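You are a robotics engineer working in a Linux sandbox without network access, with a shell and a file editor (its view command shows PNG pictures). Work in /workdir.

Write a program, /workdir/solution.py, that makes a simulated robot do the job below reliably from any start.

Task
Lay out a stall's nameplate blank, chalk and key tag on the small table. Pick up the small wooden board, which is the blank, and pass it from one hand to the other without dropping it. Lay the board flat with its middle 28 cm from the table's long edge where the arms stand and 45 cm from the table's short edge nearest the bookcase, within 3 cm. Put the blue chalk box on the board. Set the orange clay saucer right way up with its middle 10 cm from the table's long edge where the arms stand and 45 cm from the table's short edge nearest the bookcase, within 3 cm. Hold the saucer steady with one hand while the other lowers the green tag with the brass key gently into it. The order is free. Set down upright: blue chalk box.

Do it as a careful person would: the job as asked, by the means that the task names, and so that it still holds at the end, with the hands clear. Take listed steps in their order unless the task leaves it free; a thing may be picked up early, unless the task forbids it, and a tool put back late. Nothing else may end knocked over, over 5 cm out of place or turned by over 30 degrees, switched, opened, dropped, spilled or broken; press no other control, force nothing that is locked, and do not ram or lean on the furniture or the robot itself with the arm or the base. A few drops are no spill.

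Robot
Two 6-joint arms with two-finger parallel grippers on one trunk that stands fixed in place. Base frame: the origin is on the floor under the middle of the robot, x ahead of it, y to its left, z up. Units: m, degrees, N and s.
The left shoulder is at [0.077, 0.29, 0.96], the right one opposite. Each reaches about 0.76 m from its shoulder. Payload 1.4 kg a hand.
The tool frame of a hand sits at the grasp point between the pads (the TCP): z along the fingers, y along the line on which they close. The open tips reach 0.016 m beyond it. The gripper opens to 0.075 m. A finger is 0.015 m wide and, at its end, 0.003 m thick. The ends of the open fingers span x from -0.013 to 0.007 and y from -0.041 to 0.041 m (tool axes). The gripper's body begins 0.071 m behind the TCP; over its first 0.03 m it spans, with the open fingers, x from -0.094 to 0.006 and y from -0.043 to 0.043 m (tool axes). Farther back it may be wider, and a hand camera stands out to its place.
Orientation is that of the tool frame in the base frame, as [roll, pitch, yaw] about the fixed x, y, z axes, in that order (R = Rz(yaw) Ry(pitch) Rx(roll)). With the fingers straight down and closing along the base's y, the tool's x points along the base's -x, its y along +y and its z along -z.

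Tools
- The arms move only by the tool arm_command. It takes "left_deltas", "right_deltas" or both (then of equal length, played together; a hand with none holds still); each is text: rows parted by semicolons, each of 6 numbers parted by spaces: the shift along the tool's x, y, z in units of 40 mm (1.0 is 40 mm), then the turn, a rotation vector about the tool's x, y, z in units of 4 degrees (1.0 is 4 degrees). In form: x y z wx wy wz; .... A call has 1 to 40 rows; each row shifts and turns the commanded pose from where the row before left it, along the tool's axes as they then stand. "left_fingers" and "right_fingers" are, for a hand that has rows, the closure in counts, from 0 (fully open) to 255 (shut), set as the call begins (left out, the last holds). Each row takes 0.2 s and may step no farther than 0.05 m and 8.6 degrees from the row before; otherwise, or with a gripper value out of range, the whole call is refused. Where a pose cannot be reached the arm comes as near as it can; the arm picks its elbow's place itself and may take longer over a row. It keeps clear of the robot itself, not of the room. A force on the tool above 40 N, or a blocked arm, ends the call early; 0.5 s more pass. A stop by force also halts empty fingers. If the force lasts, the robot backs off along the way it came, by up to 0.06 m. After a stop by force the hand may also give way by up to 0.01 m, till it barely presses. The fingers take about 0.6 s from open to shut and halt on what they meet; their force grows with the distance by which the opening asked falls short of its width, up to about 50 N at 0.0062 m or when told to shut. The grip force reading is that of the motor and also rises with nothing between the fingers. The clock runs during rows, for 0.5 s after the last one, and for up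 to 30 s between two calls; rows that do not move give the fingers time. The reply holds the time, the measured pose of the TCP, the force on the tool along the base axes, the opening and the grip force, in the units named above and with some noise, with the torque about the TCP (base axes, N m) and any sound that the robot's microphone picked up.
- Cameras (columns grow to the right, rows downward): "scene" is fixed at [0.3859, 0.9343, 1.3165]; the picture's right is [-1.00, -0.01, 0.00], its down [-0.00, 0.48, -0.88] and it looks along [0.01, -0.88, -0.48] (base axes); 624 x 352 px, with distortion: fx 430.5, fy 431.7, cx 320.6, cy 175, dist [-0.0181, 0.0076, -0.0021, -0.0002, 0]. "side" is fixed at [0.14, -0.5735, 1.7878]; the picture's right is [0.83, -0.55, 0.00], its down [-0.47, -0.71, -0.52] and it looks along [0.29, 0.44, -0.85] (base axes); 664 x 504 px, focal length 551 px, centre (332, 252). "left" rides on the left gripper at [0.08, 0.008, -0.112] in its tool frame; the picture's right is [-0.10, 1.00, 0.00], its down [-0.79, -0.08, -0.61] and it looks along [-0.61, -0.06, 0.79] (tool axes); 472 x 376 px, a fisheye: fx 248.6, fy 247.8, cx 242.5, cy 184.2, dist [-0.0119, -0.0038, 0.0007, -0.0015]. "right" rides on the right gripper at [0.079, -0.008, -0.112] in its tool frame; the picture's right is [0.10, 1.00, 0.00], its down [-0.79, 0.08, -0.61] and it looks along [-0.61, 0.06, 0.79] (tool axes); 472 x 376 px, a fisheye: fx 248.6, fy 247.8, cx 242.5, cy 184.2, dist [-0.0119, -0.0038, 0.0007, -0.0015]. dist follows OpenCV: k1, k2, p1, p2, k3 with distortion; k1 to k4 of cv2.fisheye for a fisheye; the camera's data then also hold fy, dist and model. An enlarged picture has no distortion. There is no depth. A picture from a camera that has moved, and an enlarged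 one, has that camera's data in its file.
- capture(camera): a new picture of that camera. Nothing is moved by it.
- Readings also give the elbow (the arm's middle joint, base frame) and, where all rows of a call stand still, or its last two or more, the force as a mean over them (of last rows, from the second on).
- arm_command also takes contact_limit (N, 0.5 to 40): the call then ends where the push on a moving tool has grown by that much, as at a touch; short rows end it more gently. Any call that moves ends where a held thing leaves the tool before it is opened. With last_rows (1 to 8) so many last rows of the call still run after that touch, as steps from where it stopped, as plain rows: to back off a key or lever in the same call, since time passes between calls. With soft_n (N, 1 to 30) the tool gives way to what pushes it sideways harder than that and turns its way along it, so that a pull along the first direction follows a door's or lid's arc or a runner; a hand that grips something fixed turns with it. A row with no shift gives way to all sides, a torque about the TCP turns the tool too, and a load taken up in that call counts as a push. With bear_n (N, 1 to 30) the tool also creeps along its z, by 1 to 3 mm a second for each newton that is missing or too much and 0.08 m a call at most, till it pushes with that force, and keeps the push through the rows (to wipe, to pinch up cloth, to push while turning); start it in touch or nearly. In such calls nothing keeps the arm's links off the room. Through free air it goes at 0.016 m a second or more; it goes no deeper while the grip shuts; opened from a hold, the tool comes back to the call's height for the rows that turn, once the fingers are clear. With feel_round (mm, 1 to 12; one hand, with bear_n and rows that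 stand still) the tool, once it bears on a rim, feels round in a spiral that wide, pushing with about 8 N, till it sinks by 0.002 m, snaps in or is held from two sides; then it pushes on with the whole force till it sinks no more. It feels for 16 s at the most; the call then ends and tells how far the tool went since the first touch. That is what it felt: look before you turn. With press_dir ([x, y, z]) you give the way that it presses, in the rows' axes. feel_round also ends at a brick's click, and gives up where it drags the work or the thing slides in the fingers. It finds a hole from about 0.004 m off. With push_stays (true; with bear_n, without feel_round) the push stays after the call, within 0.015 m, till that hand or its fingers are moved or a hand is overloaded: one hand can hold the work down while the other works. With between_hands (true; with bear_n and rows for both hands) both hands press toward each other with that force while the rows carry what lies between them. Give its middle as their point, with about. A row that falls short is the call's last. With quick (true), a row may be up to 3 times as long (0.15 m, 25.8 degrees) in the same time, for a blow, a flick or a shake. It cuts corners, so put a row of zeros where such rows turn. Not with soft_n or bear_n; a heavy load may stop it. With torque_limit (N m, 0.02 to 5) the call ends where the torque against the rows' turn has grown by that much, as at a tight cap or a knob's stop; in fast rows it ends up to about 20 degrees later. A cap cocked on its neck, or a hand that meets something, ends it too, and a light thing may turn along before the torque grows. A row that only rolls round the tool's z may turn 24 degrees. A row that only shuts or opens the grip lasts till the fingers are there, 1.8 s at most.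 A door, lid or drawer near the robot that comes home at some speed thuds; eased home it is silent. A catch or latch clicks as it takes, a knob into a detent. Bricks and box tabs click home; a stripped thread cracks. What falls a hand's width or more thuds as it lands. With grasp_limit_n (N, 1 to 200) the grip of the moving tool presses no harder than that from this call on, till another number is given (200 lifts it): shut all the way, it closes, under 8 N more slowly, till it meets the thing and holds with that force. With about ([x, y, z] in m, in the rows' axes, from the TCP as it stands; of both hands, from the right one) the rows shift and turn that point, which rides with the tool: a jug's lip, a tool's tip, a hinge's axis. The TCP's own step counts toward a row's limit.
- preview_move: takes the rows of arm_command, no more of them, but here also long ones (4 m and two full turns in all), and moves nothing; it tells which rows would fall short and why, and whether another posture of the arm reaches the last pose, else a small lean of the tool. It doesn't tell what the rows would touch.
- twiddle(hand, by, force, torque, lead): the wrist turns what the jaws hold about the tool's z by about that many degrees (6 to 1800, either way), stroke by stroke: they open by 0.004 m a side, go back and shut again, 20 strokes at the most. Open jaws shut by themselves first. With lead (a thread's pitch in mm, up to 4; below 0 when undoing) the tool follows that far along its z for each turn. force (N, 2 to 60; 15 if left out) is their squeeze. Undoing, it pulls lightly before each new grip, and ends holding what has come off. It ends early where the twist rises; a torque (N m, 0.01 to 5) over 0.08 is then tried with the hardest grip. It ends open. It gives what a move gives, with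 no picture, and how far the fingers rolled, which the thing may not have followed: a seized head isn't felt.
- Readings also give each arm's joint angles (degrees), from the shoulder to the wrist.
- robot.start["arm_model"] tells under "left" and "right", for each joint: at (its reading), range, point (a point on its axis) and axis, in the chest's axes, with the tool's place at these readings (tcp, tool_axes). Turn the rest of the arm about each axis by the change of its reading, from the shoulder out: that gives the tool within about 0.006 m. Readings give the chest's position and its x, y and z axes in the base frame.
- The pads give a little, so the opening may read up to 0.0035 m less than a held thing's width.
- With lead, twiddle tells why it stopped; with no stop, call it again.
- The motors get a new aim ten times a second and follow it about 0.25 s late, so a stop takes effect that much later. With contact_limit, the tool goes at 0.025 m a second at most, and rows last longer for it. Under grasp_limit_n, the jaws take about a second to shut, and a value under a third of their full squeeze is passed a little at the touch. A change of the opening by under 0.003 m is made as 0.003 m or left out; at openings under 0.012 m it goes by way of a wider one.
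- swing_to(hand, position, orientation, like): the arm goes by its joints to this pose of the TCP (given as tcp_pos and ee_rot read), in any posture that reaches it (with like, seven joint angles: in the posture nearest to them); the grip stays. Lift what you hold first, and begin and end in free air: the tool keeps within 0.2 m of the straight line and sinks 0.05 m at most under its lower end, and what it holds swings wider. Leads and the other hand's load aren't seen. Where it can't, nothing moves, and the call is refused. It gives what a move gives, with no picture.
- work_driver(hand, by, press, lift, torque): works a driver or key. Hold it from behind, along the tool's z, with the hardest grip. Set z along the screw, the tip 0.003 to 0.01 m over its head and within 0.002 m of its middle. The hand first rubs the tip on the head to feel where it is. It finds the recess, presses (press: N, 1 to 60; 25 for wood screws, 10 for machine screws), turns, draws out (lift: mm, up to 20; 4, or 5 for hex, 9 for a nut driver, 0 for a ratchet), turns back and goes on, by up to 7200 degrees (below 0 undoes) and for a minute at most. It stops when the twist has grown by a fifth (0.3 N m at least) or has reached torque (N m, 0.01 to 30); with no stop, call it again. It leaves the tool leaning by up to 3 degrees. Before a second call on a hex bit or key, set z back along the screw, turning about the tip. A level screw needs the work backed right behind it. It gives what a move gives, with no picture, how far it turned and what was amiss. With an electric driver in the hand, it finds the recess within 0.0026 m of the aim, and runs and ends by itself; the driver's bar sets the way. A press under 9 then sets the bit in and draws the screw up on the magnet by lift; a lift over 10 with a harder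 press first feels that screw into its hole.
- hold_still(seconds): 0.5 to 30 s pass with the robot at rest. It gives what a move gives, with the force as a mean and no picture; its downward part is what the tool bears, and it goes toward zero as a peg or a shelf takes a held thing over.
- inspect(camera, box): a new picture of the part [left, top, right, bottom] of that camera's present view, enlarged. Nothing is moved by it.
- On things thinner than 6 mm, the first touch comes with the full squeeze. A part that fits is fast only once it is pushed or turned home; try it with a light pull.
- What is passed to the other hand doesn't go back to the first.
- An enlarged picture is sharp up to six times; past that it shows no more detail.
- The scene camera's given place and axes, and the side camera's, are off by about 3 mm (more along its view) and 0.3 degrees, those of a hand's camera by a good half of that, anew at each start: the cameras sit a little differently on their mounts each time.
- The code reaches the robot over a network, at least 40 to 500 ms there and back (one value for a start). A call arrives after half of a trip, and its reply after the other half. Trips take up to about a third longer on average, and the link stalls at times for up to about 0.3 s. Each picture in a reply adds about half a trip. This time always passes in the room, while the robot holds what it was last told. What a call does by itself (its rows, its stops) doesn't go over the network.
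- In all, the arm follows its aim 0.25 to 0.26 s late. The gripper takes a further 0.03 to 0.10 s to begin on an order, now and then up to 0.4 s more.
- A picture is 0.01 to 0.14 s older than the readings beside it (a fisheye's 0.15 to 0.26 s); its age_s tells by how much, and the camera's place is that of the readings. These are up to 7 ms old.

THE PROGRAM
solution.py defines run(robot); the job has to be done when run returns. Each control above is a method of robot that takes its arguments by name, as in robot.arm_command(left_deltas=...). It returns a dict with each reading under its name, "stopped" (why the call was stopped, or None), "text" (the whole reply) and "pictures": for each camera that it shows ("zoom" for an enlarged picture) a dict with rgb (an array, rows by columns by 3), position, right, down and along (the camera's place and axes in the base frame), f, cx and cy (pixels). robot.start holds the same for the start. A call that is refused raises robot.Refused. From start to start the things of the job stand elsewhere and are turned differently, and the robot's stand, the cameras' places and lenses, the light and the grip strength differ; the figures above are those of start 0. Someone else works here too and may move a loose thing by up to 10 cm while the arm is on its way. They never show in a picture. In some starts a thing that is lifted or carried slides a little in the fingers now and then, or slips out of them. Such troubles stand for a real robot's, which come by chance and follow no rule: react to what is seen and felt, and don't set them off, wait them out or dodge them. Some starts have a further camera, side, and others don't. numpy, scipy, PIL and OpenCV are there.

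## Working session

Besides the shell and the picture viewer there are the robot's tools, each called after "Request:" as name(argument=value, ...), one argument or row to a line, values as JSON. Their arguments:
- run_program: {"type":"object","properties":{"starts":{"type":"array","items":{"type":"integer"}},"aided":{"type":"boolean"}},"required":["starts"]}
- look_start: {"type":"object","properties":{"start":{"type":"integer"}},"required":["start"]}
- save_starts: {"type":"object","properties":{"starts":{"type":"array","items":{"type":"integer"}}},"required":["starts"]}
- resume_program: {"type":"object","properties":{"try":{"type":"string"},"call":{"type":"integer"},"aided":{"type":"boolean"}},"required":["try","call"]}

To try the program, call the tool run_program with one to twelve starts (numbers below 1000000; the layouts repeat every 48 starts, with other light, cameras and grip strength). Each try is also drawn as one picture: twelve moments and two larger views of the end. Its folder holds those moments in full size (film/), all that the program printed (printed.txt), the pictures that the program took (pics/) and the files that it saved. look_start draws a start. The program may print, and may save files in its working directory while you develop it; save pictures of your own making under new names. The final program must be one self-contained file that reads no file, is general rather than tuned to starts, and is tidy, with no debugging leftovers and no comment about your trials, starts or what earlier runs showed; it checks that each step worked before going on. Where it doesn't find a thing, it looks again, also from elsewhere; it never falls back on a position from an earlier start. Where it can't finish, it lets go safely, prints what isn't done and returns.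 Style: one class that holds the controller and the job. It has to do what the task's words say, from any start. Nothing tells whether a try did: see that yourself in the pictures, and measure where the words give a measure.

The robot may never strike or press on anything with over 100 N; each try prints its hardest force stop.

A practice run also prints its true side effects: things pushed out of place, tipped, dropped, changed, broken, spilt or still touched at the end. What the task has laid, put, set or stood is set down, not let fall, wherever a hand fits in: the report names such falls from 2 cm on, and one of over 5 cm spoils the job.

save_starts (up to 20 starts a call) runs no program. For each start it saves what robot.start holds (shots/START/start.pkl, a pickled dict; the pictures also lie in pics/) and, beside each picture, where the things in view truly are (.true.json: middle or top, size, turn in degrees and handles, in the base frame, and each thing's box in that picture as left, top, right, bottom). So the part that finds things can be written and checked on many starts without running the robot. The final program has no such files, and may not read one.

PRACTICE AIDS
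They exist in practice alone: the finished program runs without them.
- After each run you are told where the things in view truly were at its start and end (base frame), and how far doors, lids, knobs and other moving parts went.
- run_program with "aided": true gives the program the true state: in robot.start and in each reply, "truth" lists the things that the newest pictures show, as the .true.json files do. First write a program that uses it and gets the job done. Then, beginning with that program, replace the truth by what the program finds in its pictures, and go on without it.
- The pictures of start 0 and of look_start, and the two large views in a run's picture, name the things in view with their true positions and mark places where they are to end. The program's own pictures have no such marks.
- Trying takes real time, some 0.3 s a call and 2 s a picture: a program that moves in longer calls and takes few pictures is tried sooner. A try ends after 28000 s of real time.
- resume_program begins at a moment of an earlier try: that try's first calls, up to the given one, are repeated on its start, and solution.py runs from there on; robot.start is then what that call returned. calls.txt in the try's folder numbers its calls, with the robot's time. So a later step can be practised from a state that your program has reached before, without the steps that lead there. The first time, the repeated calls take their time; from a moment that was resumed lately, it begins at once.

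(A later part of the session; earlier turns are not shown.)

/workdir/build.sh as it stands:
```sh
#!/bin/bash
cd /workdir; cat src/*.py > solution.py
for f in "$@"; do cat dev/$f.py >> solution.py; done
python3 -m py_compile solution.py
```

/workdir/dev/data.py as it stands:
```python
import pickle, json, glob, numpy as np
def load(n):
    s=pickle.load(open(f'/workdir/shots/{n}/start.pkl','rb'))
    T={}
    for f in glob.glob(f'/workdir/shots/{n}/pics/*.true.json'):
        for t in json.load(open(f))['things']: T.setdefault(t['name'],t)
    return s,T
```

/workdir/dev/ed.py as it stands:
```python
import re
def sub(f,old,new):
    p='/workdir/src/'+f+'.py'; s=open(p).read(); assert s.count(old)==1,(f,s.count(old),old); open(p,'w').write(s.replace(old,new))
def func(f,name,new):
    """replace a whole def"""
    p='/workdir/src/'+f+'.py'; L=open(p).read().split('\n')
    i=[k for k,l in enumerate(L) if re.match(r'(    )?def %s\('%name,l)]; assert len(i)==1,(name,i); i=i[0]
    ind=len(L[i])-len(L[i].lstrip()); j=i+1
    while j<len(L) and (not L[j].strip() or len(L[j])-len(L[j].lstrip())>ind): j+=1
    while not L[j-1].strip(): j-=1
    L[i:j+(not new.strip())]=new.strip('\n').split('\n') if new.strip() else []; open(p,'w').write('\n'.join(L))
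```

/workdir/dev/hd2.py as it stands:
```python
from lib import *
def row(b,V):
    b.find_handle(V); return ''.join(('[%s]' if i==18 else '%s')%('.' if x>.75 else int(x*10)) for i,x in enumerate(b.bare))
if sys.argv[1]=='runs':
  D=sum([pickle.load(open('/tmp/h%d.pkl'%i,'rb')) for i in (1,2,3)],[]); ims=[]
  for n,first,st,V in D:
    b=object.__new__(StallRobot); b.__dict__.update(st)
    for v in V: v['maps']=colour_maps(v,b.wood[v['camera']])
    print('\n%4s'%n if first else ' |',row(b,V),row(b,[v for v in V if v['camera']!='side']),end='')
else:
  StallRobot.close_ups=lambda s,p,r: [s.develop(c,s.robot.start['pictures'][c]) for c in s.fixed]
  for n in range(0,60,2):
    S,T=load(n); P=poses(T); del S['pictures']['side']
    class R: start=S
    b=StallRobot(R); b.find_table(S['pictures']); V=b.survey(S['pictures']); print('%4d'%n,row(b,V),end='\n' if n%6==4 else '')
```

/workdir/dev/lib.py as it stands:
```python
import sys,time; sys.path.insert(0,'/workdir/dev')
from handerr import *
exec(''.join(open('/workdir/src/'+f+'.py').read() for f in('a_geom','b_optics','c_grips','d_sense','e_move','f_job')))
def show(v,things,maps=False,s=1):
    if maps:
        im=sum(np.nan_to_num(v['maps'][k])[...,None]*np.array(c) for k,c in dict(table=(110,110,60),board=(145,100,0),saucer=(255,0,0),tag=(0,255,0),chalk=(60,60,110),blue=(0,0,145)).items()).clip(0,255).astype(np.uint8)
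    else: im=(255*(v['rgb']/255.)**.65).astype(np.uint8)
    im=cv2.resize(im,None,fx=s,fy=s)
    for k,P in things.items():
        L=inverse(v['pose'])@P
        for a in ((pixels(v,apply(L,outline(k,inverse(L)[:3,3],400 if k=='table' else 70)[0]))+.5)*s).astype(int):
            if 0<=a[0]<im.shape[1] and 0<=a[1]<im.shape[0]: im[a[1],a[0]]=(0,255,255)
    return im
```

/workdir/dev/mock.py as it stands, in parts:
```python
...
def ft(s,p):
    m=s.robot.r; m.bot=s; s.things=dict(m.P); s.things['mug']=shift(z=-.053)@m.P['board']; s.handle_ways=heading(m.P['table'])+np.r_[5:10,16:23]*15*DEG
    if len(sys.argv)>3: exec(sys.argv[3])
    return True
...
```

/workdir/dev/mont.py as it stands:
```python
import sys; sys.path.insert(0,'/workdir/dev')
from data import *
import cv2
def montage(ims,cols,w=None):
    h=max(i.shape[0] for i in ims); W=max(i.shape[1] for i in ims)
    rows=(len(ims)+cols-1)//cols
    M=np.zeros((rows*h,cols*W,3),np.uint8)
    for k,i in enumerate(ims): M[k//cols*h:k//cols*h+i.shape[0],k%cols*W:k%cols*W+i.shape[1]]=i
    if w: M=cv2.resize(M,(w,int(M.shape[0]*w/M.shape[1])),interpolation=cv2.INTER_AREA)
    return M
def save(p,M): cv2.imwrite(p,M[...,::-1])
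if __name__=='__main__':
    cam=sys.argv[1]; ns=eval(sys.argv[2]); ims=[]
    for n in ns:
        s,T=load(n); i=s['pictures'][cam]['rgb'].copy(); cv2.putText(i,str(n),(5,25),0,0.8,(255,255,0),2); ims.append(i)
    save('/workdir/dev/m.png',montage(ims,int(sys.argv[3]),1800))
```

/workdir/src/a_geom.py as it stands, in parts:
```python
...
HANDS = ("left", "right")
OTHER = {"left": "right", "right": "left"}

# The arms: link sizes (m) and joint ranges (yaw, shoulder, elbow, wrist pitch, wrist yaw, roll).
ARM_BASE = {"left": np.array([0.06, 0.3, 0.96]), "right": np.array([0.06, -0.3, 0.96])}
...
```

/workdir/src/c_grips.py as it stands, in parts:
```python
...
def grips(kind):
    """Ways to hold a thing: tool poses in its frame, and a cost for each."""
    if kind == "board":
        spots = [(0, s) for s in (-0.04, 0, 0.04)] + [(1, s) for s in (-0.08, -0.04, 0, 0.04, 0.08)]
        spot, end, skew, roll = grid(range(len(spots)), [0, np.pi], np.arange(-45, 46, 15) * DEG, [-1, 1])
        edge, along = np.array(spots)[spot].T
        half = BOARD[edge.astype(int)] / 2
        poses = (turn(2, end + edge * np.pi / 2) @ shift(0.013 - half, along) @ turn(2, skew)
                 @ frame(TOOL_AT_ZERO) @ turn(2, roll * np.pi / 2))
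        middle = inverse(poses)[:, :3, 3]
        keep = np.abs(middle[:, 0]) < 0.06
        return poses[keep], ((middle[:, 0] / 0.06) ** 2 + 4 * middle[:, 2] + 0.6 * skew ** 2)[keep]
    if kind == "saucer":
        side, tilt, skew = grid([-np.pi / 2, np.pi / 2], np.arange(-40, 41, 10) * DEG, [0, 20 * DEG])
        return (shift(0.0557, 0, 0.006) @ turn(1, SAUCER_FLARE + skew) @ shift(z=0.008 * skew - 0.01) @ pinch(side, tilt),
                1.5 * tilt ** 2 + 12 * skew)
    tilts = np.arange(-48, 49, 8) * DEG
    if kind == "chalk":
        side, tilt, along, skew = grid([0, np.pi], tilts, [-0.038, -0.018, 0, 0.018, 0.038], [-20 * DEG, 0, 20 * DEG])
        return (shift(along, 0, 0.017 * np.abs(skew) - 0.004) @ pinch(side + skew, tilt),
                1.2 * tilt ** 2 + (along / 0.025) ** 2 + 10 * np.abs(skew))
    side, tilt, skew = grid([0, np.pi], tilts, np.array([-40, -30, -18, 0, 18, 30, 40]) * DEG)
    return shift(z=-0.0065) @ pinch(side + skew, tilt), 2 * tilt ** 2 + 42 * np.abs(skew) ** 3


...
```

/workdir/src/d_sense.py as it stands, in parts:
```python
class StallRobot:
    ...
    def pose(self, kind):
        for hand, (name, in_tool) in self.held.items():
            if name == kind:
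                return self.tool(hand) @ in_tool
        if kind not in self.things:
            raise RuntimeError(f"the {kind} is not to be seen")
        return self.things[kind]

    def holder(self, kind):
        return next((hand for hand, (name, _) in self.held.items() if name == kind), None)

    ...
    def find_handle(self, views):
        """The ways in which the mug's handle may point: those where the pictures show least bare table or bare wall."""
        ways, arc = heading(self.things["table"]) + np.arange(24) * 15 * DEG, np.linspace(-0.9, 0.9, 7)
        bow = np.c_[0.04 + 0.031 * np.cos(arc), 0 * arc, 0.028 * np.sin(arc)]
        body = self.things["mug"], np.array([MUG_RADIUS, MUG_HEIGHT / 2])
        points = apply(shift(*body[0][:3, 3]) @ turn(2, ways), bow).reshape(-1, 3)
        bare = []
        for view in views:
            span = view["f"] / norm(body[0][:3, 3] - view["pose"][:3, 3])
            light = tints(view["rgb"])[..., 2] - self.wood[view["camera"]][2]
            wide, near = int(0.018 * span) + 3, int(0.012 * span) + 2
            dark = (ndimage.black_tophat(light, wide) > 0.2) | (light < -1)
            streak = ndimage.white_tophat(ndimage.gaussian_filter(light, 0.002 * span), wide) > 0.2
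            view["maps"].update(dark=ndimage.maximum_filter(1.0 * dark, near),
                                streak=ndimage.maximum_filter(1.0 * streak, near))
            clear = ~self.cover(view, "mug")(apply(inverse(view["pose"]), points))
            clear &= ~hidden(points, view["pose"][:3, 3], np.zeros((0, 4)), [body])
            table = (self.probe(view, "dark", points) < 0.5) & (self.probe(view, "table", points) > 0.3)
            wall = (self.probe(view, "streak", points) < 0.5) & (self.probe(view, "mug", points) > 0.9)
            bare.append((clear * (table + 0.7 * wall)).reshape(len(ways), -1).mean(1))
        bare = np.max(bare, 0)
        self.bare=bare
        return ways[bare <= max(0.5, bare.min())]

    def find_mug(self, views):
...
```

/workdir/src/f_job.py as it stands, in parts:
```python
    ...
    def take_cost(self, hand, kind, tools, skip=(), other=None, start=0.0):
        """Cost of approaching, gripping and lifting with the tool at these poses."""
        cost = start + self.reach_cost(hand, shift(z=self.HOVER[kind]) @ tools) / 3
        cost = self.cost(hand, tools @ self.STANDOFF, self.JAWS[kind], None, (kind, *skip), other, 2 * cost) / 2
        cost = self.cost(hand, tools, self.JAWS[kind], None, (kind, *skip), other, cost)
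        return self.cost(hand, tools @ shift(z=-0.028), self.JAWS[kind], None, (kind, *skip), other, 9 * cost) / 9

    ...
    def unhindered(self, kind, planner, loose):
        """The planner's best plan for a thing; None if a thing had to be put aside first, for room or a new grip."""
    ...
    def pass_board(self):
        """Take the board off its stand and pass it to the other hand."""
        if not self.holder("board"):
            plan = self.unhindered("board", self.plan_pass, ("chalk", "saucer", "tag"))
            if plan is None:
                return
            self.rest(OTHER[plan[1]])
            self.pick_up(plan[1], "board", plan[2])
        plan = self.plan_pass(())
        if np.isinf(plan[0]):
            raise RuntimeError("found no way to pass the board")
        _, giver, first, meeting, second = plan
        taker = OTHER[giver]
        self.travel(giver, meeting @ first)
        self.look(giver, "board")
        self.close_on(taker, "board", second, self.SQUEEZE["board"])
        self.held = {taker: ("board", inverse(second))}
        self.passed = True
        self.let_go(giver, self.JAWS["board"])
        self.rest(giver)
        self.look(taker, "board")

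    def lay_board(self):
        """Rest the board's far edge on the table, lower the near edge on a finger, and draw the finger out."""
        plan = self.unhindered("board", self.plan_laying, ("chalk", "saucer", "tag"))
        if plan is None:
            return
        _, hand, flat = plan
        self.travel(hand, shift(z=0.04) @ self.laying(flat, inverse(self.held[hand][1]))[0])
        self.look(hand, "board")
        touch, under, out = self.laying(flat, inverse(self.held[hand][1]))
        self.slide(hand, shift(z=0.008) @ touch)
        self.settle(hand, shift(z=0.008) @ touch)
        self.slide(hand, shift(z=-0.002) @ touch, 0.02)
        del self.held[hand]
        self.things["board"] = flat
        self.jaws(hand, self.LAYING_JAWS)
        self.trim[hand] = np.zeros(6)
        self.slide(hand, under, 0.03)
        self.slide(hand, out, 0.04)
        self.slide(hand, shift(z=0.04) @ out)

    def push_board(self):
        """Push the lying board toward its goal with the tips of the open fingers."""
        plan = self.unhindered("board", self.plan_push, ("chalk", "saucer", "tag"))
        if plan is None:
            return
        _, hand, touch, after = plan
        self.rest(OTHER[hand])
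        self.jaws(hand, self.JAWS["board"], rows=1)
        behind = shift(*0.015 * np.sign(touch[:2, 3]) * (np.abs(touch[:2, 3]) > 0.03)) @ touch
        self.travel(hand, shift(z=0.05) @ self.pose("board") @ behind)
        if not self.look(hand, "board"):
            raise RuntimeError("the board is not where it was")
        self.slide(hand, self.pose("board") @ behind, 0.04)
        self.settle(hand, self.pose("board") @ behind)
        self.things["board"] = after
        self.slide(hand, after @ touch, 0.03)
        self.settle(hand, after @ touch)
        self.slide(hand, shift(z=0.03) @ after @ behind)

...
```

```bash
cd /workdir/dev; export OMP_NUM_THREADS=1 OPENBLAS_NUM_THREADS=1; python3 - <<'E'
from ed import *
sub('d_sense','''        bare = np.max(bare, 0)
        self.bare=bare
        return ways[bare <= max(0.5, bare.min())]
''','''        bare = ndimage.uniform_filter1d(np.max(bare, 0), 3, mode="wrap")
        possible = ndimage.minimum_filter1d(bare, 3, mode="wrap") < bare.min() + 0.3
        return ways[possible][np.argsort(ndimage.uniform_filter1d(bare, 5, mode="wrap")[possible])]
''')
sub('d_sense','''"""The ways in which the mug's handle may point: those where the pictures show least bare table or bare wall."""''','''"""The ways in which the mug's handle may point, likeliest first: not where bare table or bare wall shows."""''')
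sub('f_job','''        if not self.holder("board"):
            plan = self.unhindered("board", self.plan_pass, ("chalk", "saucer", "tag"))
''','''        if not self.holder("board"):
            tools = self.pose("board") @ grips("board")[0]
            while (len(self.handle_ways) > 6
                   and np.isfinite([self.take_cost(hand, "board", tools, SMALL_THINGS) for hand in HANDS]).sum() < 3):
                self.handle_ways = self.handle_ways[:-1]
            plan = self.unhindered("board", self.plan_pass, SMALL_THINGS)
''')
sub('f_job','self.plan_laying, ("chalk", "saucer", "tag"))','self.plan_laying, SMALL_THINGS)')
sub('f_job','self.plan_push, ("chalk", "saucer", "tag"))','self.plan_push, SMALL_THINGS)')
sub('a_geom','''OTHER = {"left": "right", "right": "left"}
''','''OTHER = {"left": "right", "right": "left"}
SMALL_THINGS = ("chalk", "saucer", "tag")
''')
sub('c_grips','[(1, s) for s in (-0.08, -0.04, 0, 0.04, 0.08)]','[(1, s) for s in (-0.08, -0.058, -0.035, 0, 0.035, 0.058, 0.08)]')
E
sed -i "s/b.find_handle(V); return .*/w=((b.find_handle(V)-heading(b.things['table']))\/15\/DEG).round().astype(int); return ''.join('#' if i in w[:6] else '+' if i in w else '!' if i==18 else '.' for i in range(24))/" hd2.py
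sed -i "s/np.r_\[5:10,16:23\]/np.r_[16:23,7:11,3:6]/" mock.py; cd ..; ./build.sh debug; cd dev
(python3 hd2.py runs > /tmp/a.txt & python3 mock.py "[3,8,27,36,19,43,46,26,13]" q > /tmp/b.txt; wait); cat /tmp/a.txt; echo; cut -c1-200 /tmp/b.txt
```

```text
 484 ...............+######++ ...............+######++ | .................#####.. .................######.
 515 ...............++######+ ...............+######++ | .................######+ .................######.
 516 ................+######+ ................+######+ | .................####... .................######.
 517 .................######. ...............+######+. | .................#####.. .................#####..
 518 ...............+######.. ...............+######.. | .................####... .................######.
 519 ................######.. ................######.. | .................#####.. .................#####..
 520 ................+######+ ................+######+ | .................####... .................######.
 521 ...............######+.. ........++##++.+####++.. | .................#####.. ...............######+..
 522 .................######. ...............+######+. | .................#####.. .................#####..
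 523 .........+#####+..++#++. .........++####+..+##++. | ................######.. ................#####...
 524 ................+######+ ................+######+ | .................+###### .................+######
 525 .................######+ ................+######+ | .+######+.........!..... #+++.............++#####
  22 .................######. .................######. | ................#####... ................#####...
  24 .................######. ...............+######+. | .................#####.. .................#####..
  25 ...............+######+. ...............+######+. | .................####... .................######.
  26 ....++#+++......+#####++ ...............+######.. | ...++#++........+#####.. .................####...
  28 ................+######+ ...............+######+. | .................#####.. .................######.
  29 ...............+######.. ...............+######+. | .................####... .................####...
  30 .................#####.. ...............+######.. | .................####... .................####...
  31 .................######. ...............+######.. | .................#####.. .................#####..
  32 .................######. ...............+######++ | ................######.. .................######.
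  33 ...............+######+. ...............+######+. | .................#####.. .................#####..
  34 ................######++ ................+######+ | .....+#+........#####... .................######+
  43 .........+######..!..... .........++####++++##++. | ...............######... ................#####...
   1 ...............+######+. ...............+######+. | .................####... .................#####..
  12 ................+######+ ................+######+ | .................#####.. .................+######
  16 ++.............+++###### ++..++++++.....+++###### | .................####... +................+######
  17 .................#####.. ...............+######+. | .................#####.. .................######.
  18 .................######. ...............+######+. | .................#####.. .................#####..
  19 .........++######+++.... .........++++++######+.. | ..........+###+..###+... ..........###....+###...
  20 .................######+ ................+######+ | .................######. .................######.
  21 ......++###++....++###++ ......++##+++...++####++ | .................#####.. .................######+
  22 .................######. .................######. | ....+++++++##+####++++.. ...+++++###++###+++++++.
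  23 ...............+######+. ...............+######+. | .................#####.. .................######.
  43 .........+######.+++.... .........++####++++##++. | ................#####... ................#####...
   8 ...............######... ...............+######+. | ......+#++......#####... .................#####..
3 calls 139 248s cpu 20 4.51l 2.93l 1.65r 0.02r 0.00l 1.63l 1.10l 
8 calls 139 248s cpu 20 6.40l 5.94l 4.76l 1.79r 0.03l 0.00l 0.99l 0.78l 
27 calls 139 248s cpu 22 4.36l 2.79l 1.62r 0.60r 0.00l 4.20l 1.39l 
36 calls 136 249s cpu 25 7.68l 7.14l 6.26l 5.03r 0.28l 0.00l 2.20l 1.74l 
19 calls 137 257s cpu 18 5.95l 4.32l 1.39r 4.40r 0.01l 0.84l 0.49l 
43 calls 135 259s cpu 17 3.49l 2.18l 1.04r 6.89r 6.89r 0.00l 4.01l 3.38l 
46 calls 139 257s cpu 25 4.01l 2.39l 1.50r 0.40l 0.00l 0.78l 0.62l 
26 calls 136 247s cpu 15 4.16l 2.73l 1.13r 0.09l 0.00l 4.28l 1.84l 
13 calls 134 246s cpu 16 3.29l 2.00l 0.97r 0.38l 0.00l 2.42l 1.62l 
```

```bash
cd /workdir/dev; python3 - <<'E'
from ed import *
sub('d_sense','< bare.min() + 0.3','< bare.min() + 0.38')
E
cd ..; ./build.sh debug
```

```text
(no output)
```

Request:
run_program(
  starts=[622,623,617,621,619,595,602,612,579,584,603,580],
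)

```text
start 622: the program ran to its end; ended at 302 s after 172 calls; force stops 0; side effects: none; picture: runs/013_start622/film.png
truly, at the start (base frame, m): small wooden board middle [0.516, -0.11, 0.84], turned -180.0 degrees; side table top top [0.62, 0.05, 0.74], turned 90.0 degrees; blue chalk box middle [0.385, -0.052, 0.758], turned 36.0 degrees; clay saucer middle [0.525, 0.281, 0.754], turned -97.0 degrees; green key fob middle [0.398, 0.242, 0.748], turned 69.0 degrees; key ring middle [0.385, 0.206, 0.743], turned to 1.9 degrees (shut -100.0, open 100.0); brass key middle [0.392, 0.187, 0.742], turned to 1.1 degrees (shut -125.0, open 45.0); mug middle [0.516, -0.128, 0.787], turned -90.0 degrees
truly, at the end (base frame, m): small wooden board middle [0.59, 0.049, 0.745], turned 90.0 degrees; side table top top [0.62, 0.05, 0.74], turned 90.0 degrees; blue chalk box middle [0.589, 0.047, 0.769], turned 30.0 degrees; clay saucer middle [0.411, 0.048, 0.754], turned -169.0 degrees; green key fob middle [0.426, 0.051, 0.753], turned 60.0 degrees; mug middle [0.516, -0.128, 0.787], turned -90.0 degrees
truly, parts that move: key ring turns from -100 (shut) to 100 (open) degrees: 1.9 at the start, -100 to 2 on the way, 2 at the end; brass key turns from -125 (shut) to 45 (open) degrees: 1.1 at the start, -125 to 1.6 on the way, -125 at the end
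Setback: the chalk is not where it was
real time 606 cpu 34

start 623: the program ran to its end; ended at 329 s after 193 calls; force stops 0; side effects: none; picture: runs/013_start623/film.png
truly, at the start (base frame, m): small wooden board middle [0.569, -0.11, 0.84], turned -180.0 degrees; side table top top [0.57, 0.05, 0.74], turned 90.0 degrees; blue chalk box middle [0.331, -0.193, 0.758], turned -173.0 degrees; clay saucer middle [0.666, 0.27, 0.754], turned -108.0 degrees; green key fob middle [0.393, 0.332, 0.748], turned 79.0 degrees; key ring middle [0.386, 0.294, 0.743], turned to 1.9 degrees (shut -100.0, open 100.0); brass key middle [0.396, 0.277, 0.742], turned to 1.1 degrees (shut -125.0, open 45.0)
truly, at the end (base frame, m): small wooden board middle [0.536, 0.045, 0.745], turned -1.0 degrees; side table top top [0.57, 0.05, 0.74], turned 90.0 degrees; blue chalk box middle [0.504, 0.046, 0.769], turned -151.0 degrees; clay saucer middle [0.363, 0.045, 0.754], turned 174.0 degrees; green key fob middle [0.377, 0.051, 0.753], turned 77.0 degrees
truly, parts that move: key ring turns from -100 (shut) to 100 (open) degrees: 1.9 at the start, -100 to 2 on the way, 2 at the end; brass key turns from -125 (shut) to 45 (open) degrees: 1.1 at the start, -125 to 2 on the way, -125 at the end
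Setback: the chalk is not where it was
real time 648 cpu 60

start 617: the program ran to its end; ended at 248 s after 172 calls; force stops 0; side effects: none; picture: runs/013_start617/film.png
truly, at the start (base frame, m): small wooden board middle [0.693, -0.16, 0.84], turned -180.0 degrees; side table top top [0.57, 0.0, 0.74], turned 90.0 degrees; blue chalk box middle [0.572, -0.249, 0.758], turned 38.0 degrees; clay saucer middle [0.74, 0.198, 0.754], turned -94.0 degrees; green key fob middle [0.624, 0.2, 0.748], turned 75.0 degrees
truly, at the end (base frame, m): small wooden board middle [0.538, -0.006, 0.745], turned 91.0 degrees; side table top top [0.57, 0.0, 0.74], turned 90.0 degrees; blue chalk box middle [0.538, -0.002, 0.769], turned 93.0 degrees; clay saucer middle [0.367, -0.005, 0.754], turned 133.0 degrees; green key fob middle [0.385, -0.008, 0.753], turned 45.0 degrees; key ring middle [0.358, -0.035, 0.748], turned to 2.0 degrees (shut -100.0, open 100.0)
truly, parts that move: key ring turns from -100 (shut) to 100 (open) degrees: 1.9 at the start, -100 to 2 on the way, 2 at the end; brass key turns from -125 (shut) to 45 (open) degrees: 1.1 at the start, -125 to 2.3 on the way, -125 at the end
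Setback: the chalk is not where it was
real time 536 cpu 36

start 621: the program ran to its end; ended at 365 s after 213 calls; force stops 0; side effects: none; picture: runs/013_start621/film.png
truly, at the start (base frame, m): small wooden board middle [0.562, -0.16, 0.84], turned -180.0 degrees; side table top top [0.57, 0.0, 0.74], turned 90.0 degrees; blue chalk box middle [0.351, -0.156, 0.758], turned -126.0 degrees; clay saucer middle [0.5, 0.26, 0.754], turned -90.0 degrees; green key fob middle [0.35, 0.142, 0.748], turned 78.0 degrees; key ring middle [0.342, 0.104, 0.743], turned to 1.9 degrees (shut -100.0, open 100.0); brass key middle [0.352, 0.087, 0.742], turned to 1.1 degrees (shut -125.0, open 45.0); mug middle [0.562, -0.178, 0.787], turned -90.0 degrees
truly, at the end (base frame, m): small wooden board middle [0.538, 0.003, 0.745], turned 90.0 degrees; side table top top [0.57, 0.0, 0.74], turned 90.0 degrees; blue chalk box middle [0.539, 0.003, 0.769], turned -76.0 degrees; clay saucer middle [0.363, 0.0, 0.754], turned -69.0 degrees; green key fob middle [0.38, 0.011, 0.753], turned 88.0 degrees; mug middle [0.562, -0.178, 0.787], turned -90.0 degrees
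truly, parts that move: key ring turns from -100 (shut) to 100 (open) degrees: 1.9 at the start, -100 to 2 on the way, 2 at the end; brass key turns from -125 (shut) to 45 (open) degrees: 1.1 at the start, -119.5 to 42.5 on the way, -119.5 at the end
Setback: the tag is not where it was
real time 723 cpu 75

start 619: the program ran to its end; ended at 298 s after 193 calls; force stops 0; side effects: none; picture: runs/013_start619/film.png
truly, at the start (base frame, m): small wooden board middle [0.391, -0.16, 0.84], turned -180.0 degrees; side table top top [0.52, 0.0, 0.74], turned 90.0 degrees; blue chalk box middle [0.282, -0.208, 0.758], turned 171.0 degrees; clay saucer middle [0.457, 0.188, 0.754], turned -175.0 degrees; green key fob middle [0.305, 0.239, 0.748], turned -71.0 degrees; key ring middle [0.292, 0.275, 0.743], turned to 1.9 degrees (shut -100.0, open 100.0); brass key middle [0.274, 0.285, 0.742], turned to 1.1 degrees (shut -125.0, open 45.0); mug middle [0.391, -0.178, 0.787], turned -90.0 degrees
truly, at the end (base frame, m): small wooden board middle [0.498, 0.001, 0.745], turned 88.0 degrees; side table top top [0.52, 0.0, 0.74], turned 90.0 degrees; blue chalk box middle [0.496, 0.0, 0.769], turned -62.0 degrees; clay saucer middle [0.32, -0.008, 0.754], turned 160.0 degrees; green key fob middle [0.336, -0.006, 0.753], turned 62.0 degrees; mug middle [0.391, -0.178, 0.787], turned -90.0 degrees; key ring middle [0.317, -0.039, 0.748], turned to 2.0 degrees (shut -100.0, open 100.0); brass key middle [0.298, -0.032, 0.747], turned to -125.0 degrees (shut -125.0, open 45.0)
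truly, parts that move: key ring turns from -100 (shut) to 100 (open) degrees: 1.9 at the start, -100 to 2 on the way, 2 at the end; brass key turns from -125 (shut) to 45 (open) degrees: 1.1 at the start, -125 to 1.3 on the way, -125 at the end
EVENT #73 {'right hand out of reach, approached as far as the arm can': "row 4 (row 4: the arm would meet the robot's body; short by 0.005 m and 0.0 degrees)"}
Setback: the right arm was stopped: too near the robot itself
EVENT #86 {'right hand out of reach, approached as far as the arm can': "row 4 (row 4: the arm would meet the robot's body; short by 0.006 m and 0.0 degrees)"}
Setback: the right arm was stopped: too near the robot itself
EVENT #99 {'right hand out of reach, approached as far as the arm can': "row 2 (row 2: the arm would meet the robot's body; short by 0.005 m and 0.0 degrees)"}
Setback: the right arm was stopped: too near the robot itself
real time 637 cpu 34

start 595: the program ran to its end; ended at 260 s after 156 calls; force stops 0; side effects: none; picture: runs/013_start595/film.png
truly, at the start (base frame, m): small wooden board middle [0.53, -0.11, 0.84], turned -180.0 degrees; side table top top [0.52, 0.05, 0.74], turned 90.0 degrees; blue chalk box middle [0.451, -0.124, 0.758], turned -95.0 degrees; clay saucer middle [0.515, 0.226, 0.754], turned 0.0 degrees; green key fob middle [0.402, 0.289, 0.748], turned 44.0 degrees; key ring middle [0.375, 0.262, 0.743], turned to 1.9 degrees (shut -100.0, open 100.0); brass key middle [0.373, 0.241, 0.742], turned to 1.1 degrees (shut -125.0, open 45.0); mug middle [0.53, -0.128, 0.787], turned -90.0 degrees
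truly, at the end (base frame, m): small wooden board middle [0.49, 0.049, 0.745], turned -180.0 degrees; side table top top [0.52, 0.05, 0.74], turned 90.0 degrees; blue chalk box middle [0.486, 0.05, 0.769], turned 150.0 degrees; clay saucer middle [0.315, 0.044, 0.754], turned -30.0 degrees; green key fob middle [0.33, 0.05, 0.753], turned 76.0 degrees; mug middle [0.53, -0.128, 0.787], turned -90.0 degrees
truly, parts that move: key ring turns from -100 (shut) to 100 (open) degrees: 1.9 at the start, -100 to 2 on the way, 2 at the end; brass key turns from -125 (shut) to 45 (open) degrees: 1.1 at the start, -125 to 1.3 on the way, -125 at the end
real time 592 cpu 36

start 602: the program ran to its end; ended at 521 s after 307 calls; force stops 0; side effects: none; picture: runs/013_start602/film.png
truly, at the start (base frame, m): small wooden board middle [0.391, -0.11, 0.84], turned -180.0 degrees; side table top top [0.52, 0.05, 0.74], turned 90.0 degrees; blue chalk box middle [0.304, 0.01, 0.758], turned -99.0 degrees; clay saucer middle [0.436, 0.31, 0.754], turned 4.0 degrees; green key fob middle [0.266, 0.16, 0.748], turned 168.0 degrees; brass key middle [0.321, 0.162, 0.742], turned to 1.1 degrees (shut -125.0, open 45.0); key ring middle [0.303, 0.152, 0.743], turned to 1.9 degrees (shut -100.0, open 100.0); mug middle [0.391, -0.128, 0.787], turned -90.0 degrees
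truly, at the end (base frame, m): small wooden board middle [0.492, 0.05, 0.745], turned 89.0 degrees; side table top top [0.52, 0.05, 0.74], turned 90.0 degrees; blue chalk box middle [0.493, 0.051, 0.769], turned -106.0 degrees; clay saucer middle [0.315, 0.038, 0.754], turned -149.0 degrees; green key fob middle [0.33, 0.052, 0.767], turned 74.0 degrees; mug middle [0.391, -0.128, 0.787], turned -90.0 degrees; key ring middle [0.321, 0.023, 0.774], turned to -81.0 degrees (shut -100.0, open 100.0)
truly, parts that move: brass key turns from -125 (shut) to 45 (open) degrees: 1.1 at the start, -116.7 to 2.1 on the way, -46.1 at the end; key ring turns from -100 (shut) to 100 (open) degrees: 1.9 at the start, -100 to 2 on the way, -81 at the end
Setback: the chalk is not where it was
EVENT #146 {'stopped': 'stopped in row 10 (left hand): the held thing left the tool; the commanded pose is now the measured one'}
Setback: the tag slipped out of the left hand
Setback: the tag is not where it was
Setback: the tag is not where it was
Setback: the tag is not where it was
Not done: the tag is not lowered into the saucer
real time 1007 cpu 94

start 612: the program ran to its end; ended at 309 s after 160 calls; force stops 0; side effects: none; picture: runs/013_start612/film.png
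truly, at the start (base frame, m): small wooden board middle [0.5, -0.116, 0.84], turned -180.0 degrees; side table top top [0.57, 0.0, 0.74], turned 90.0 degrees; blue chalk box middle [0.361, -0.145, 0.758], turned 73.0 degrees; clay saucer middle [0.555, 0.182, 0.754], turned -102.0 degrees; green key fob middle [0.326, 0.168, 0.748], turned -23.0 degrees; key ring middle [0.291, 0.183, 0.743], turned to 1.9 degrees (shut -100.0, open 100.0); brass key middle [0.271, 0.176, 0.742], turned to 1.1 degrees (shut -125.0, open 45.0); mug middle [0.5, -0.134, 0.787], turned -90.0 degrees
truly, at the end (base frame, m): small wooden board middle [0.541, 0.0, 0.745], turned 166.0 degrees; side table top top [0.57, 0.0, 0.74], turned 90.0 degrees; blue chalk box middle [0.544, 0.021, 0.769], turned 166.0 degrees; clay saucer middle [0.361, -0.001, 0.754], turned -134.0 degrees; green key fob middle [0.377, 0.006, 0.753], turned 62.0 degrees; mug middle [0.5, -0.134, 0.787], turned -90.0 degrees
truly, parts that move: key ring turns from -100 (shut) to 100 (open) degrees: 1.9 at the start, -99.4 to 2 on the way, 2 at the end; brass key turns from -125 (shut) to 45 (open) degrees: 1.1 at the start, -120.6 to 1.6 on the way, -120.6 at the end
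real time 603 cpu 39

start 579: the program ran to its end; ended at 309 s after 193 calls; force stops 0; side effects: none; picture: runs/013_start579/film.png
truly, at the start (base frame, m): small wooden board middle [0.509, -0.21, 0.84], turned -180.0 degrees; side table top top [0.52, -0.05, 0.74], turned 90.0 degrees; blue chalk box middle [0.334, -0.313, 0.758], turned 10.0 degrees; clay saucer middle [0.543, 0.151, 0.754], turned 16.0 degrees; green key fob middle [0.413, 0.153, 0.748], turned 127.0 degrees; key ring middle [0.436, 0.122, 0.743], turned to 1.9 degrees (shut -100.0, open 100.0); brass key middle [0.456, 0.118, 0.742], turned to 1.1 degrees (shut -125.0, open 45.0); mug middle [0.509, -0.228, 0.787], turned -90.0 degrees
truly, at the end (base frame, m): small wooden board middle [0.489, -0.051, 0.745], turned 90.0 degrees; side table top top [0.52, -0.05, 0.74], turned 90.0 degrees; blue chalk box middle [0.489, -0.04, 0.769], turned -77.0 degrees; clay saucer middle [0.304, -0.048, 0.754], turned -22.0 degrees; green key fob middle [0.322, -0.046, 0.763], turned 111.0 degrees; mug middle [0.509, -0.228, 0.787], turned -90.0 degrees; brass key middle [0.311, -0.079, 0.753], turned to -109.0 degrees (shut -125.0, open 45.0); key ring middle [0.329, -0.072, 0.758], turned to -99.9 degrees (shut -100.0, open 100.0)
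truly, parts that move: key ring turns from -100 (shut) to 100 (open) degrees: 1.9 at the start, -100 to 1.9 on the way, -99.9 at the end; brass key turns from -125 (shut) to 45 (open) degrees: 1.1 at the start, -116.5 to 2 on the way, -109 at the end
EVENT #45 {'left hand out of reach, approached as far as the arm can': "row 1 (row 1: the arm can't take that pose from this posture; short by 0.0 m and 4.0 degrees)"}
Setback: the left hand did not get to the tag
real time 675 cpu 51

start 584: the program ran to its end; ended at 340 s after 181 calls; force stops 1, the hardest at 40 N; side effects: none; picture: runs/013_start584/film.png
truly, at the start (base frame, m): small wooden board middle [0.542, -0.11, 0.84], turned -180.0 degrees; side table top top [0.52, 0.05, 0.74], turned 90.0 degrees; blue chalk box middle [0.314, 0.009, 0.758], turned 151.0 degrees; clay saucer middle [0.621, 0.233, 0.754], turned 80.0 degrees; green key fob middle [0.408, 0.244, 0.748], turned 143.0 degrees; key ring middle [0.438, 0.22, 0.743], turned to 1.9 degrees (shut -100.0, open 100.0); brass key middle [0.459, 0.222, 0.742], turned to 1.1 degrees (shut -125.0, open 45.0)
truly, at the end (base frame, m): small wooden board middle [0.489, 0.05, 0.745], turned 90.0 degrees; side table top top [0.52, 0.05, 0.74], turned 90.0 degrees; blue chalk box middle [0.488, 0.044, 0.769], turned -104.0 degrees; clay saucer middle [0.311, 0.049, 0.754], turned -4.0 degrees; green key fob middle [0.325, 0.057, 0.753], turned 75.0 degrees; mug middle [0.542, -0.128, 0.787], turned -90.0 degrees; brass key middle [0.294, 0.023, 0.747], turned to -125.0 degrees (shut -125.0, open 45.0)
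truly, parts that move: key ring turns from -100 (shut) to 100 (open) degrees: 1.9 at the start, -100 to 10.6 on the way, 2 at the end; brass key turns from -125 (shut) to 45 (open) degrees: 1.1 at the start, -125 to 45 on the way, -125 at the end
EVENT #131 {'stopped': 'stopped in row 1 (left hand): the force on the tool passed its limit at 40 N (the readings are from after the stop); the commanded pose is now the measured one'}
real time 689 cpu 46

start 603: the program ran to its end; ended at 423 s after 232 calls; force stops 0; side effects: none; picture: runs/013_start603/film.png
truly, at the start (base frame, m): small wooden board middle [0.54, -0.16, 0.84], turned -180.0 degrees; side table top top [0.57, 0.0, 0.74], turned 90.0 degrees; blue chalk box middle [0.349, -0.235, 0.758], turned -20.0 degrees; clay saucer middle [0.472, 0.249, 0.754], turned -94.0 degrees; green key fob middle [0.501, 0.103, 0.748], turned 175.0 degrees; brass key middle [0.556, 0.112, 0.742], turned to 1.1 degrees (shut -125.0, open 45.0); mug middle [0.54, -0.178, 0.787], turned -90.0 degrees
truly, at the end (base frame, m): small wooden board middle [0.54, 0.001, 0.745], turned -179.0 degrees; side table top top [0.57, 0.0, 0.74], turned 90.0 degrees; blue chalk box middle [0.541, 0.004, 0.769], turned 0.0 degrees; clay saucer middle [0.368, -0.013, 0.754], turned -157.0 degrees; green key fob middle [0.379, 0.002, 0.753], turned 87.0 degrees; mug middle [0.538, -0.178, 0.787], turned -87.0 degrees; brass key middle [0.357, -0.038, 0.747], turned to -125.0 degrees (shut -125.0, open 45.0); key ring middle [0.377, -0.036, 0.748], turned to 2.0 degrees (shut -100.0, open 100.0)
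truly, parts that move: brass key turns from -125 (shut) to 45 (open) degrees: 1.1 at the start, -125 to 45 on the way, -125 at the end; key ring turns from -100 (shut) to 100 (open) degrees: 1.9 at the start, -100 to 2 on the way, 2 at the end
Setback: the saucer is not where it was
EVENT #176 {'stopped': 'stopped in row 23 (left hand): the arm was blocked; the commanded pose is now the measured one'}
Setback: the left arm was stopped: stopped in row 23 (left hand): the arm was blocked; the commanded pose is now the measured one
real time 856 cpu 60

start 580: the program ran to its end; ended at 355 s after 202 calls; force stops 0; side effects: none; picture: runs/013_start580/film.png
truly, at the start (base frame, m): small wooden board middle [0.613, -0.21, 0.84], turned -180.0 degrees; side table top top [0.52, -0.05, 0.74], turned 90.0 degrees; blue chalk box middle [0.434, -0.301, 0.758], turned -167.0 degrees; clay saucer middle [0.584, 0.16, 0.754], turned 96.0 degrees; green key fob middle [0.405, 0.052, 0.748], turned -179.0 degrees; brass key middle [0.458, 0.068, 0.742], turned to 1.1 degrees (shut -125.0, open 45.0)
truly, at the end (base frame, m): small wooden board middle [0.486, -0.051, 0.745], turned 178.0 degrees; side table top top [0.52, -0.05, 0.74], turned 90.0 degrees; blue chalk box middle [0.487, -0.051, 0.769], turned 178.0 degrees; clay saucer middle [0.317, -0.052, 0.754], turned 60.0 degrees; green key fob middle [0.327, -0.037, 0.753], turned 112.0 degrees; brass key middle [0.324, -0.084, 0.747], turned to -122.3 degrees (shut -125.0, open 45.0); key ring middle [0.342, -0.073, 0.748], turned to 2.0 degrees (shut -100.0, open 100.0); mug middle [0.613, -0.228, 0.787], turned -90.0 degrees
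truly, parts that move: brass key turns from -125 (shut) to 45 (open) degrees: 1.1 at the start, -122.3 to 45 on the way, -122.3 at the end; key ring turns from -100 (shut) to 100 (open) degrees: 1.9 at the start, -100 to 4.3 on the way, 2 at the end
Setback: the tag is not where it was
real time 706 cpu 50
```

```bash
cd /workdir/runs; sed -n '/place_tag/,$p' 013_start602/log.txt | grep -v "None False" | sed -E 's/err \[[^]]*\]//; s/table \[[^;]*;//; s/ tilt 0//g' | cut -c1-230
```

```text
[#132 197s] place_tag
   plan 10.52 left skip ((),) (6.0s)
[#132 197s] close_on left tag
   #135 look left tag True  w 68.0 [265 158 747] yaw -12 
   #137 look left tag True  w 68.0 [265 159 747] yaw -13 
   #139 look left tag True  w 68.0 [265 159 747] yaw -16 
   #141 shut left 0.0452 18.5 [0.7, -0.4, 0.8] [-21.  41. 114.  44. -13. -34.]
   #143 look left tag True  w 45.2 [267 158 838] yaw -12 tilt 3 inhand [-1.6 -0.4  0.7  0.2  1.3 -3.8]
   plan inf  skip ((),) (0.3s)
[#143 218s] put_aside tag
[#143 218s] set_down left
   #145 look left tag True  w 45.2 [593 358 843] yaw 91 tilt 2 inhand [-2.  -0.7  0.8  0.4  2.5 -5. ]
EVENT #146 {'stopped': 'stopped in row 10 (left hand): the held thing left the tool; the commanded pose is now the measured one'}
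Setback: the tag slipped out of the left hand
[#146 228s] recover
[#147 229s] let_go left
   #157 survey 10s  board [494  48 746] yaw -90; mug [ 392 -113  788] yaw -0; saucer [317  45 754] yaw 30; chalk [495  49 769] yaw 75; tag [605 339 747] yaw 140 handle 17
[#157 239s] place_tag
   plan inf  skip ((),) (2.7s)
[#157 239s] put_aside tag
[#157 239s] close_on left tag
   #160 look left tag True  w 68.3 [607 334 747] yaw 140 
   #162 look left tag True  w 68.3 [606 334 747] yaw 140 
   #164 look left tag True  w 68.3 [605 334 747] yaw 142 
   #168 shut left 0.0408 18.0 [-3.4, -0.3, 1.4] [  7.  61.  63.  37. -15.  41.]
   #170 look left tag True  w 40.8 [602 334 837] yaw 143 tilt 1 inhand [-0.7  0.1  0.9 -0.3 -1.8 -0.4]
[#170 266s] set_down left
   #172 look left tag True  w 40.8 [294 416 844] yaw -91 tilt 3 inhand [-2.1 -0.2  1.4  0.4  2.7 -0.4]
[#176 279s] let_go left
   #183 survey 5s  board [494  48 746] yaw -90; mug [ 392 -113  788] yaw -0; saucer [317  45 754] yaw 30; chalk [495  49 769] yaw 75; tag [294 416 747] yaw -90 handle 17
[#183 288s] place_tag
   plan 2.75 left skip ((),) (4.1s)
[#183 288s] close_on left tag
   #186 look left tag True  w 67.7 [294 413 747] yaw -90 
   #188 look left tag True  w 67.7 [295 413 747] yaw -90 
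   #190 look left tag True  w 67.7 [295 413 747] yaw -88 
   #191 shut left 0.0408 20.3 [-1.5, -1.8, 2.6] [ 48.  46. 111.  47. -20. -39.]
   #193 look left tag True  w 40.8 [296 413 840] yaw -90 tilt 1 inhand [-1.5 -0.3 -0.5  0.1 -1.3  1. ]
   plan inf  skip ((),) (0.1s)
[#193 310s] put_aside tag
[#193 310s] set_down left
   #195 look left tag True  w 40.8 [343 416 843] yaw -45 tilt 1 inhand [-1.2 -0.5 -0.9  0.3 -0.6  0.6]
[#200 321s] let_go left
   #207 survey 6s  board [494  47 746] yaw -90; mug [ 392 -113  788] yaw -0; saucer [317  45 754] yaw 30; chalk [495  49 769] yaw 75; tag [347 414 747] yaw -45 handle 17
[#207 331s] place_tag
   plan 2.76 left skip ((),) (3.9s)
[#207 331s] close_on left tag
   #210 look left tag True  w 67.7 [348 413 747] yaw -43 
   #212 look left tag True  w 67.7 [348 413 747] yaw -42 
   #214 look left tag True  w 67.7 [346 414 747] yaw -36 
   #217 settle left over [-4.7 -4.9  0.3 -0.1  0.3 -2.3] [0.6, 1.6, 0.8]
   #218 shut left 0.0408 20.2 [0.2, -1.2, -0.6] [ 49.  31. 140.   5. -31. -95.]
   #220 look left tag True  w 40.8 [340 406 840] yaw -36 tilt 1 inhand [-1.8 -0.5  3.   0.4  0.1 -2. ]
   plan 2.04 left skip ((),) (0.1s)
[#220 357s] close_on right saucer
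   #223 look right saucer True  w 27.5 [314  46 754] yaw -150 
   #226 look right saucer True  w 27.5 [314  45 754] yaw -150 
   #229 look right saucer True  w 27.5 [313  47 754] yaw -150 
   #231 shut right 0.0068 11.5 [-0.3, 0.3, 0.2] [ 55.  23. 143. -24.  18. -65.]
   #233 look left tag True  w 40.8 [326  58 848] yaw -108 tilt 1 inhand [-2.3  0.   3.9 -0.1  0.   0.1]
   #233 look left saucer True  w 40.8 [315  40 754] yaw -150 
[#241 396s] let_go left
[#244 405s] let_go right
   #251 survey 8s  board [494  47 746] yaw -90; mug [ 392 -113  788] yaw -0; saucer [319  37 754] yaw -150; chalk [495  50 769] yaw 75 handle 19
   #257 survey 7s  board [494  48 746] yaw -90; mug [ 392 -113  788] yaw -0; saucer [319  37 754] yaw -150; chalk [495  49 769] yaw 76 handle 13
   #265 survey 11s  board [494  46 746] yaw -90; mug [ 392 -113  788] yaw -0; saucer [319  37 754] yaw -150; chalk [495  50 769] yaw 75; tag [352  -7 747] yaw 104 handle 13
[#265 432s] place_tag
   plan 19.89 left skip ((),) (3.3s)
[#265 432s] close_on left tag
   #268 look left tag False  w 67.7 [352  -7 747] yaw 104 
Setback: the tag is not where it was
[#268 445s] recover
[#269 447s] let_go right
[#273 454s] let_go left
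   #281 survey 10s  board [494  47 746] yaw -90; mug [ 392 -113  788] yaw -0; saucer [319  37 754] yaw -150; chalk [495  50 769] yaw 74; tag [352  -7 752] yaw 104 handle 16
[#281 463s] place_tag
   plan 20.13 right skip ((),) (4.2s)
[#281 463s] close_on right tag
   #284 look right tag False  w 68.0 [352  -7 752] yaw 104 
Setback: the tag is not where it was
[#284 478s] recover
[#285 480s] let_go right
   #293 survey 8s  board [495  48 746] yaw -90; mug [ 392 -113  788] yaw -0; saucer [319  37 754] yaw -150; chalk [495  49 769] yaw 75; tag [352  -7 752] yaw 104 handle 17
[#293 490s] place_tag
   plan 21.95 right skip ((),) (4.7s)
[#293 490s] close_on right tag
   #296 look right tag False  w 68.0 [352  -7 752] yaw 104 
Setback: the tag is not where it was
[#296 505s] recover
[#297 507s] let_go right
   #305 survey 8s  board [494  47 746] yaw -90; mug [ 392 -113  788] yaw -0; saucer [319  38 754] yaw -150; chalk [495  49 769] yaw 75; tag [352  -7 752] yaw 104 handle 16
Not done: the tag is not lowered into the saucer
real time 1007 cpu 94
```

```bash
cd /workdir/dev; cat ovs.py; python3 - <<'E'
from mont import *
import cv2,glob
d='/workdir/runs/013_start602/'
F=[d+f for f in ('ov_139_left.jpg','ov_145_left.jpg','ov_214_left.jpg','ov_233_left.jpg','ov_251_side.jpg','ov_251_scene.jpg','ov_284_right.jpg','end_scene.jpg','end_side.jpg')]
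save('m.png',montage([cv2.resize(cv2.imread(f)[...,::-1],(560,420)) for f in F],3,1680))
E
```

```text
import sys,glob,re; sys.path.insert(0,'/workdir/dev')
from mont import *
d=glob.glob('/workdir/runs/'+sys.argv[1])[0]; lo,hi=int(sys.argv[2]),int(sys.argv[3])
fs=[f for f in sorted(glob.glob(d+'/ov_*.jpg')) if lo<=int(re.search(r'ov_(\d+)',f).group(1))<=hi]
if len(sys.argv)>4: fs=[f for f in fs if re.search(sys.argv[4],f.split('/')[-1])]
ims=[cv2.imread(f)[...,::-1] for f in fs[:12]]
ims=[cv2.resize(i,(472,int(i.shape[0]*472/i.shape[1]))) if i.shape[1]!=472 else i for i in ims]
save('/workdir/dev/m.png',montage(ims,min(len(ims),3 if len(ims)<10 else 4),None if len(ims)<10 else 1600)); print(len(fs))
```

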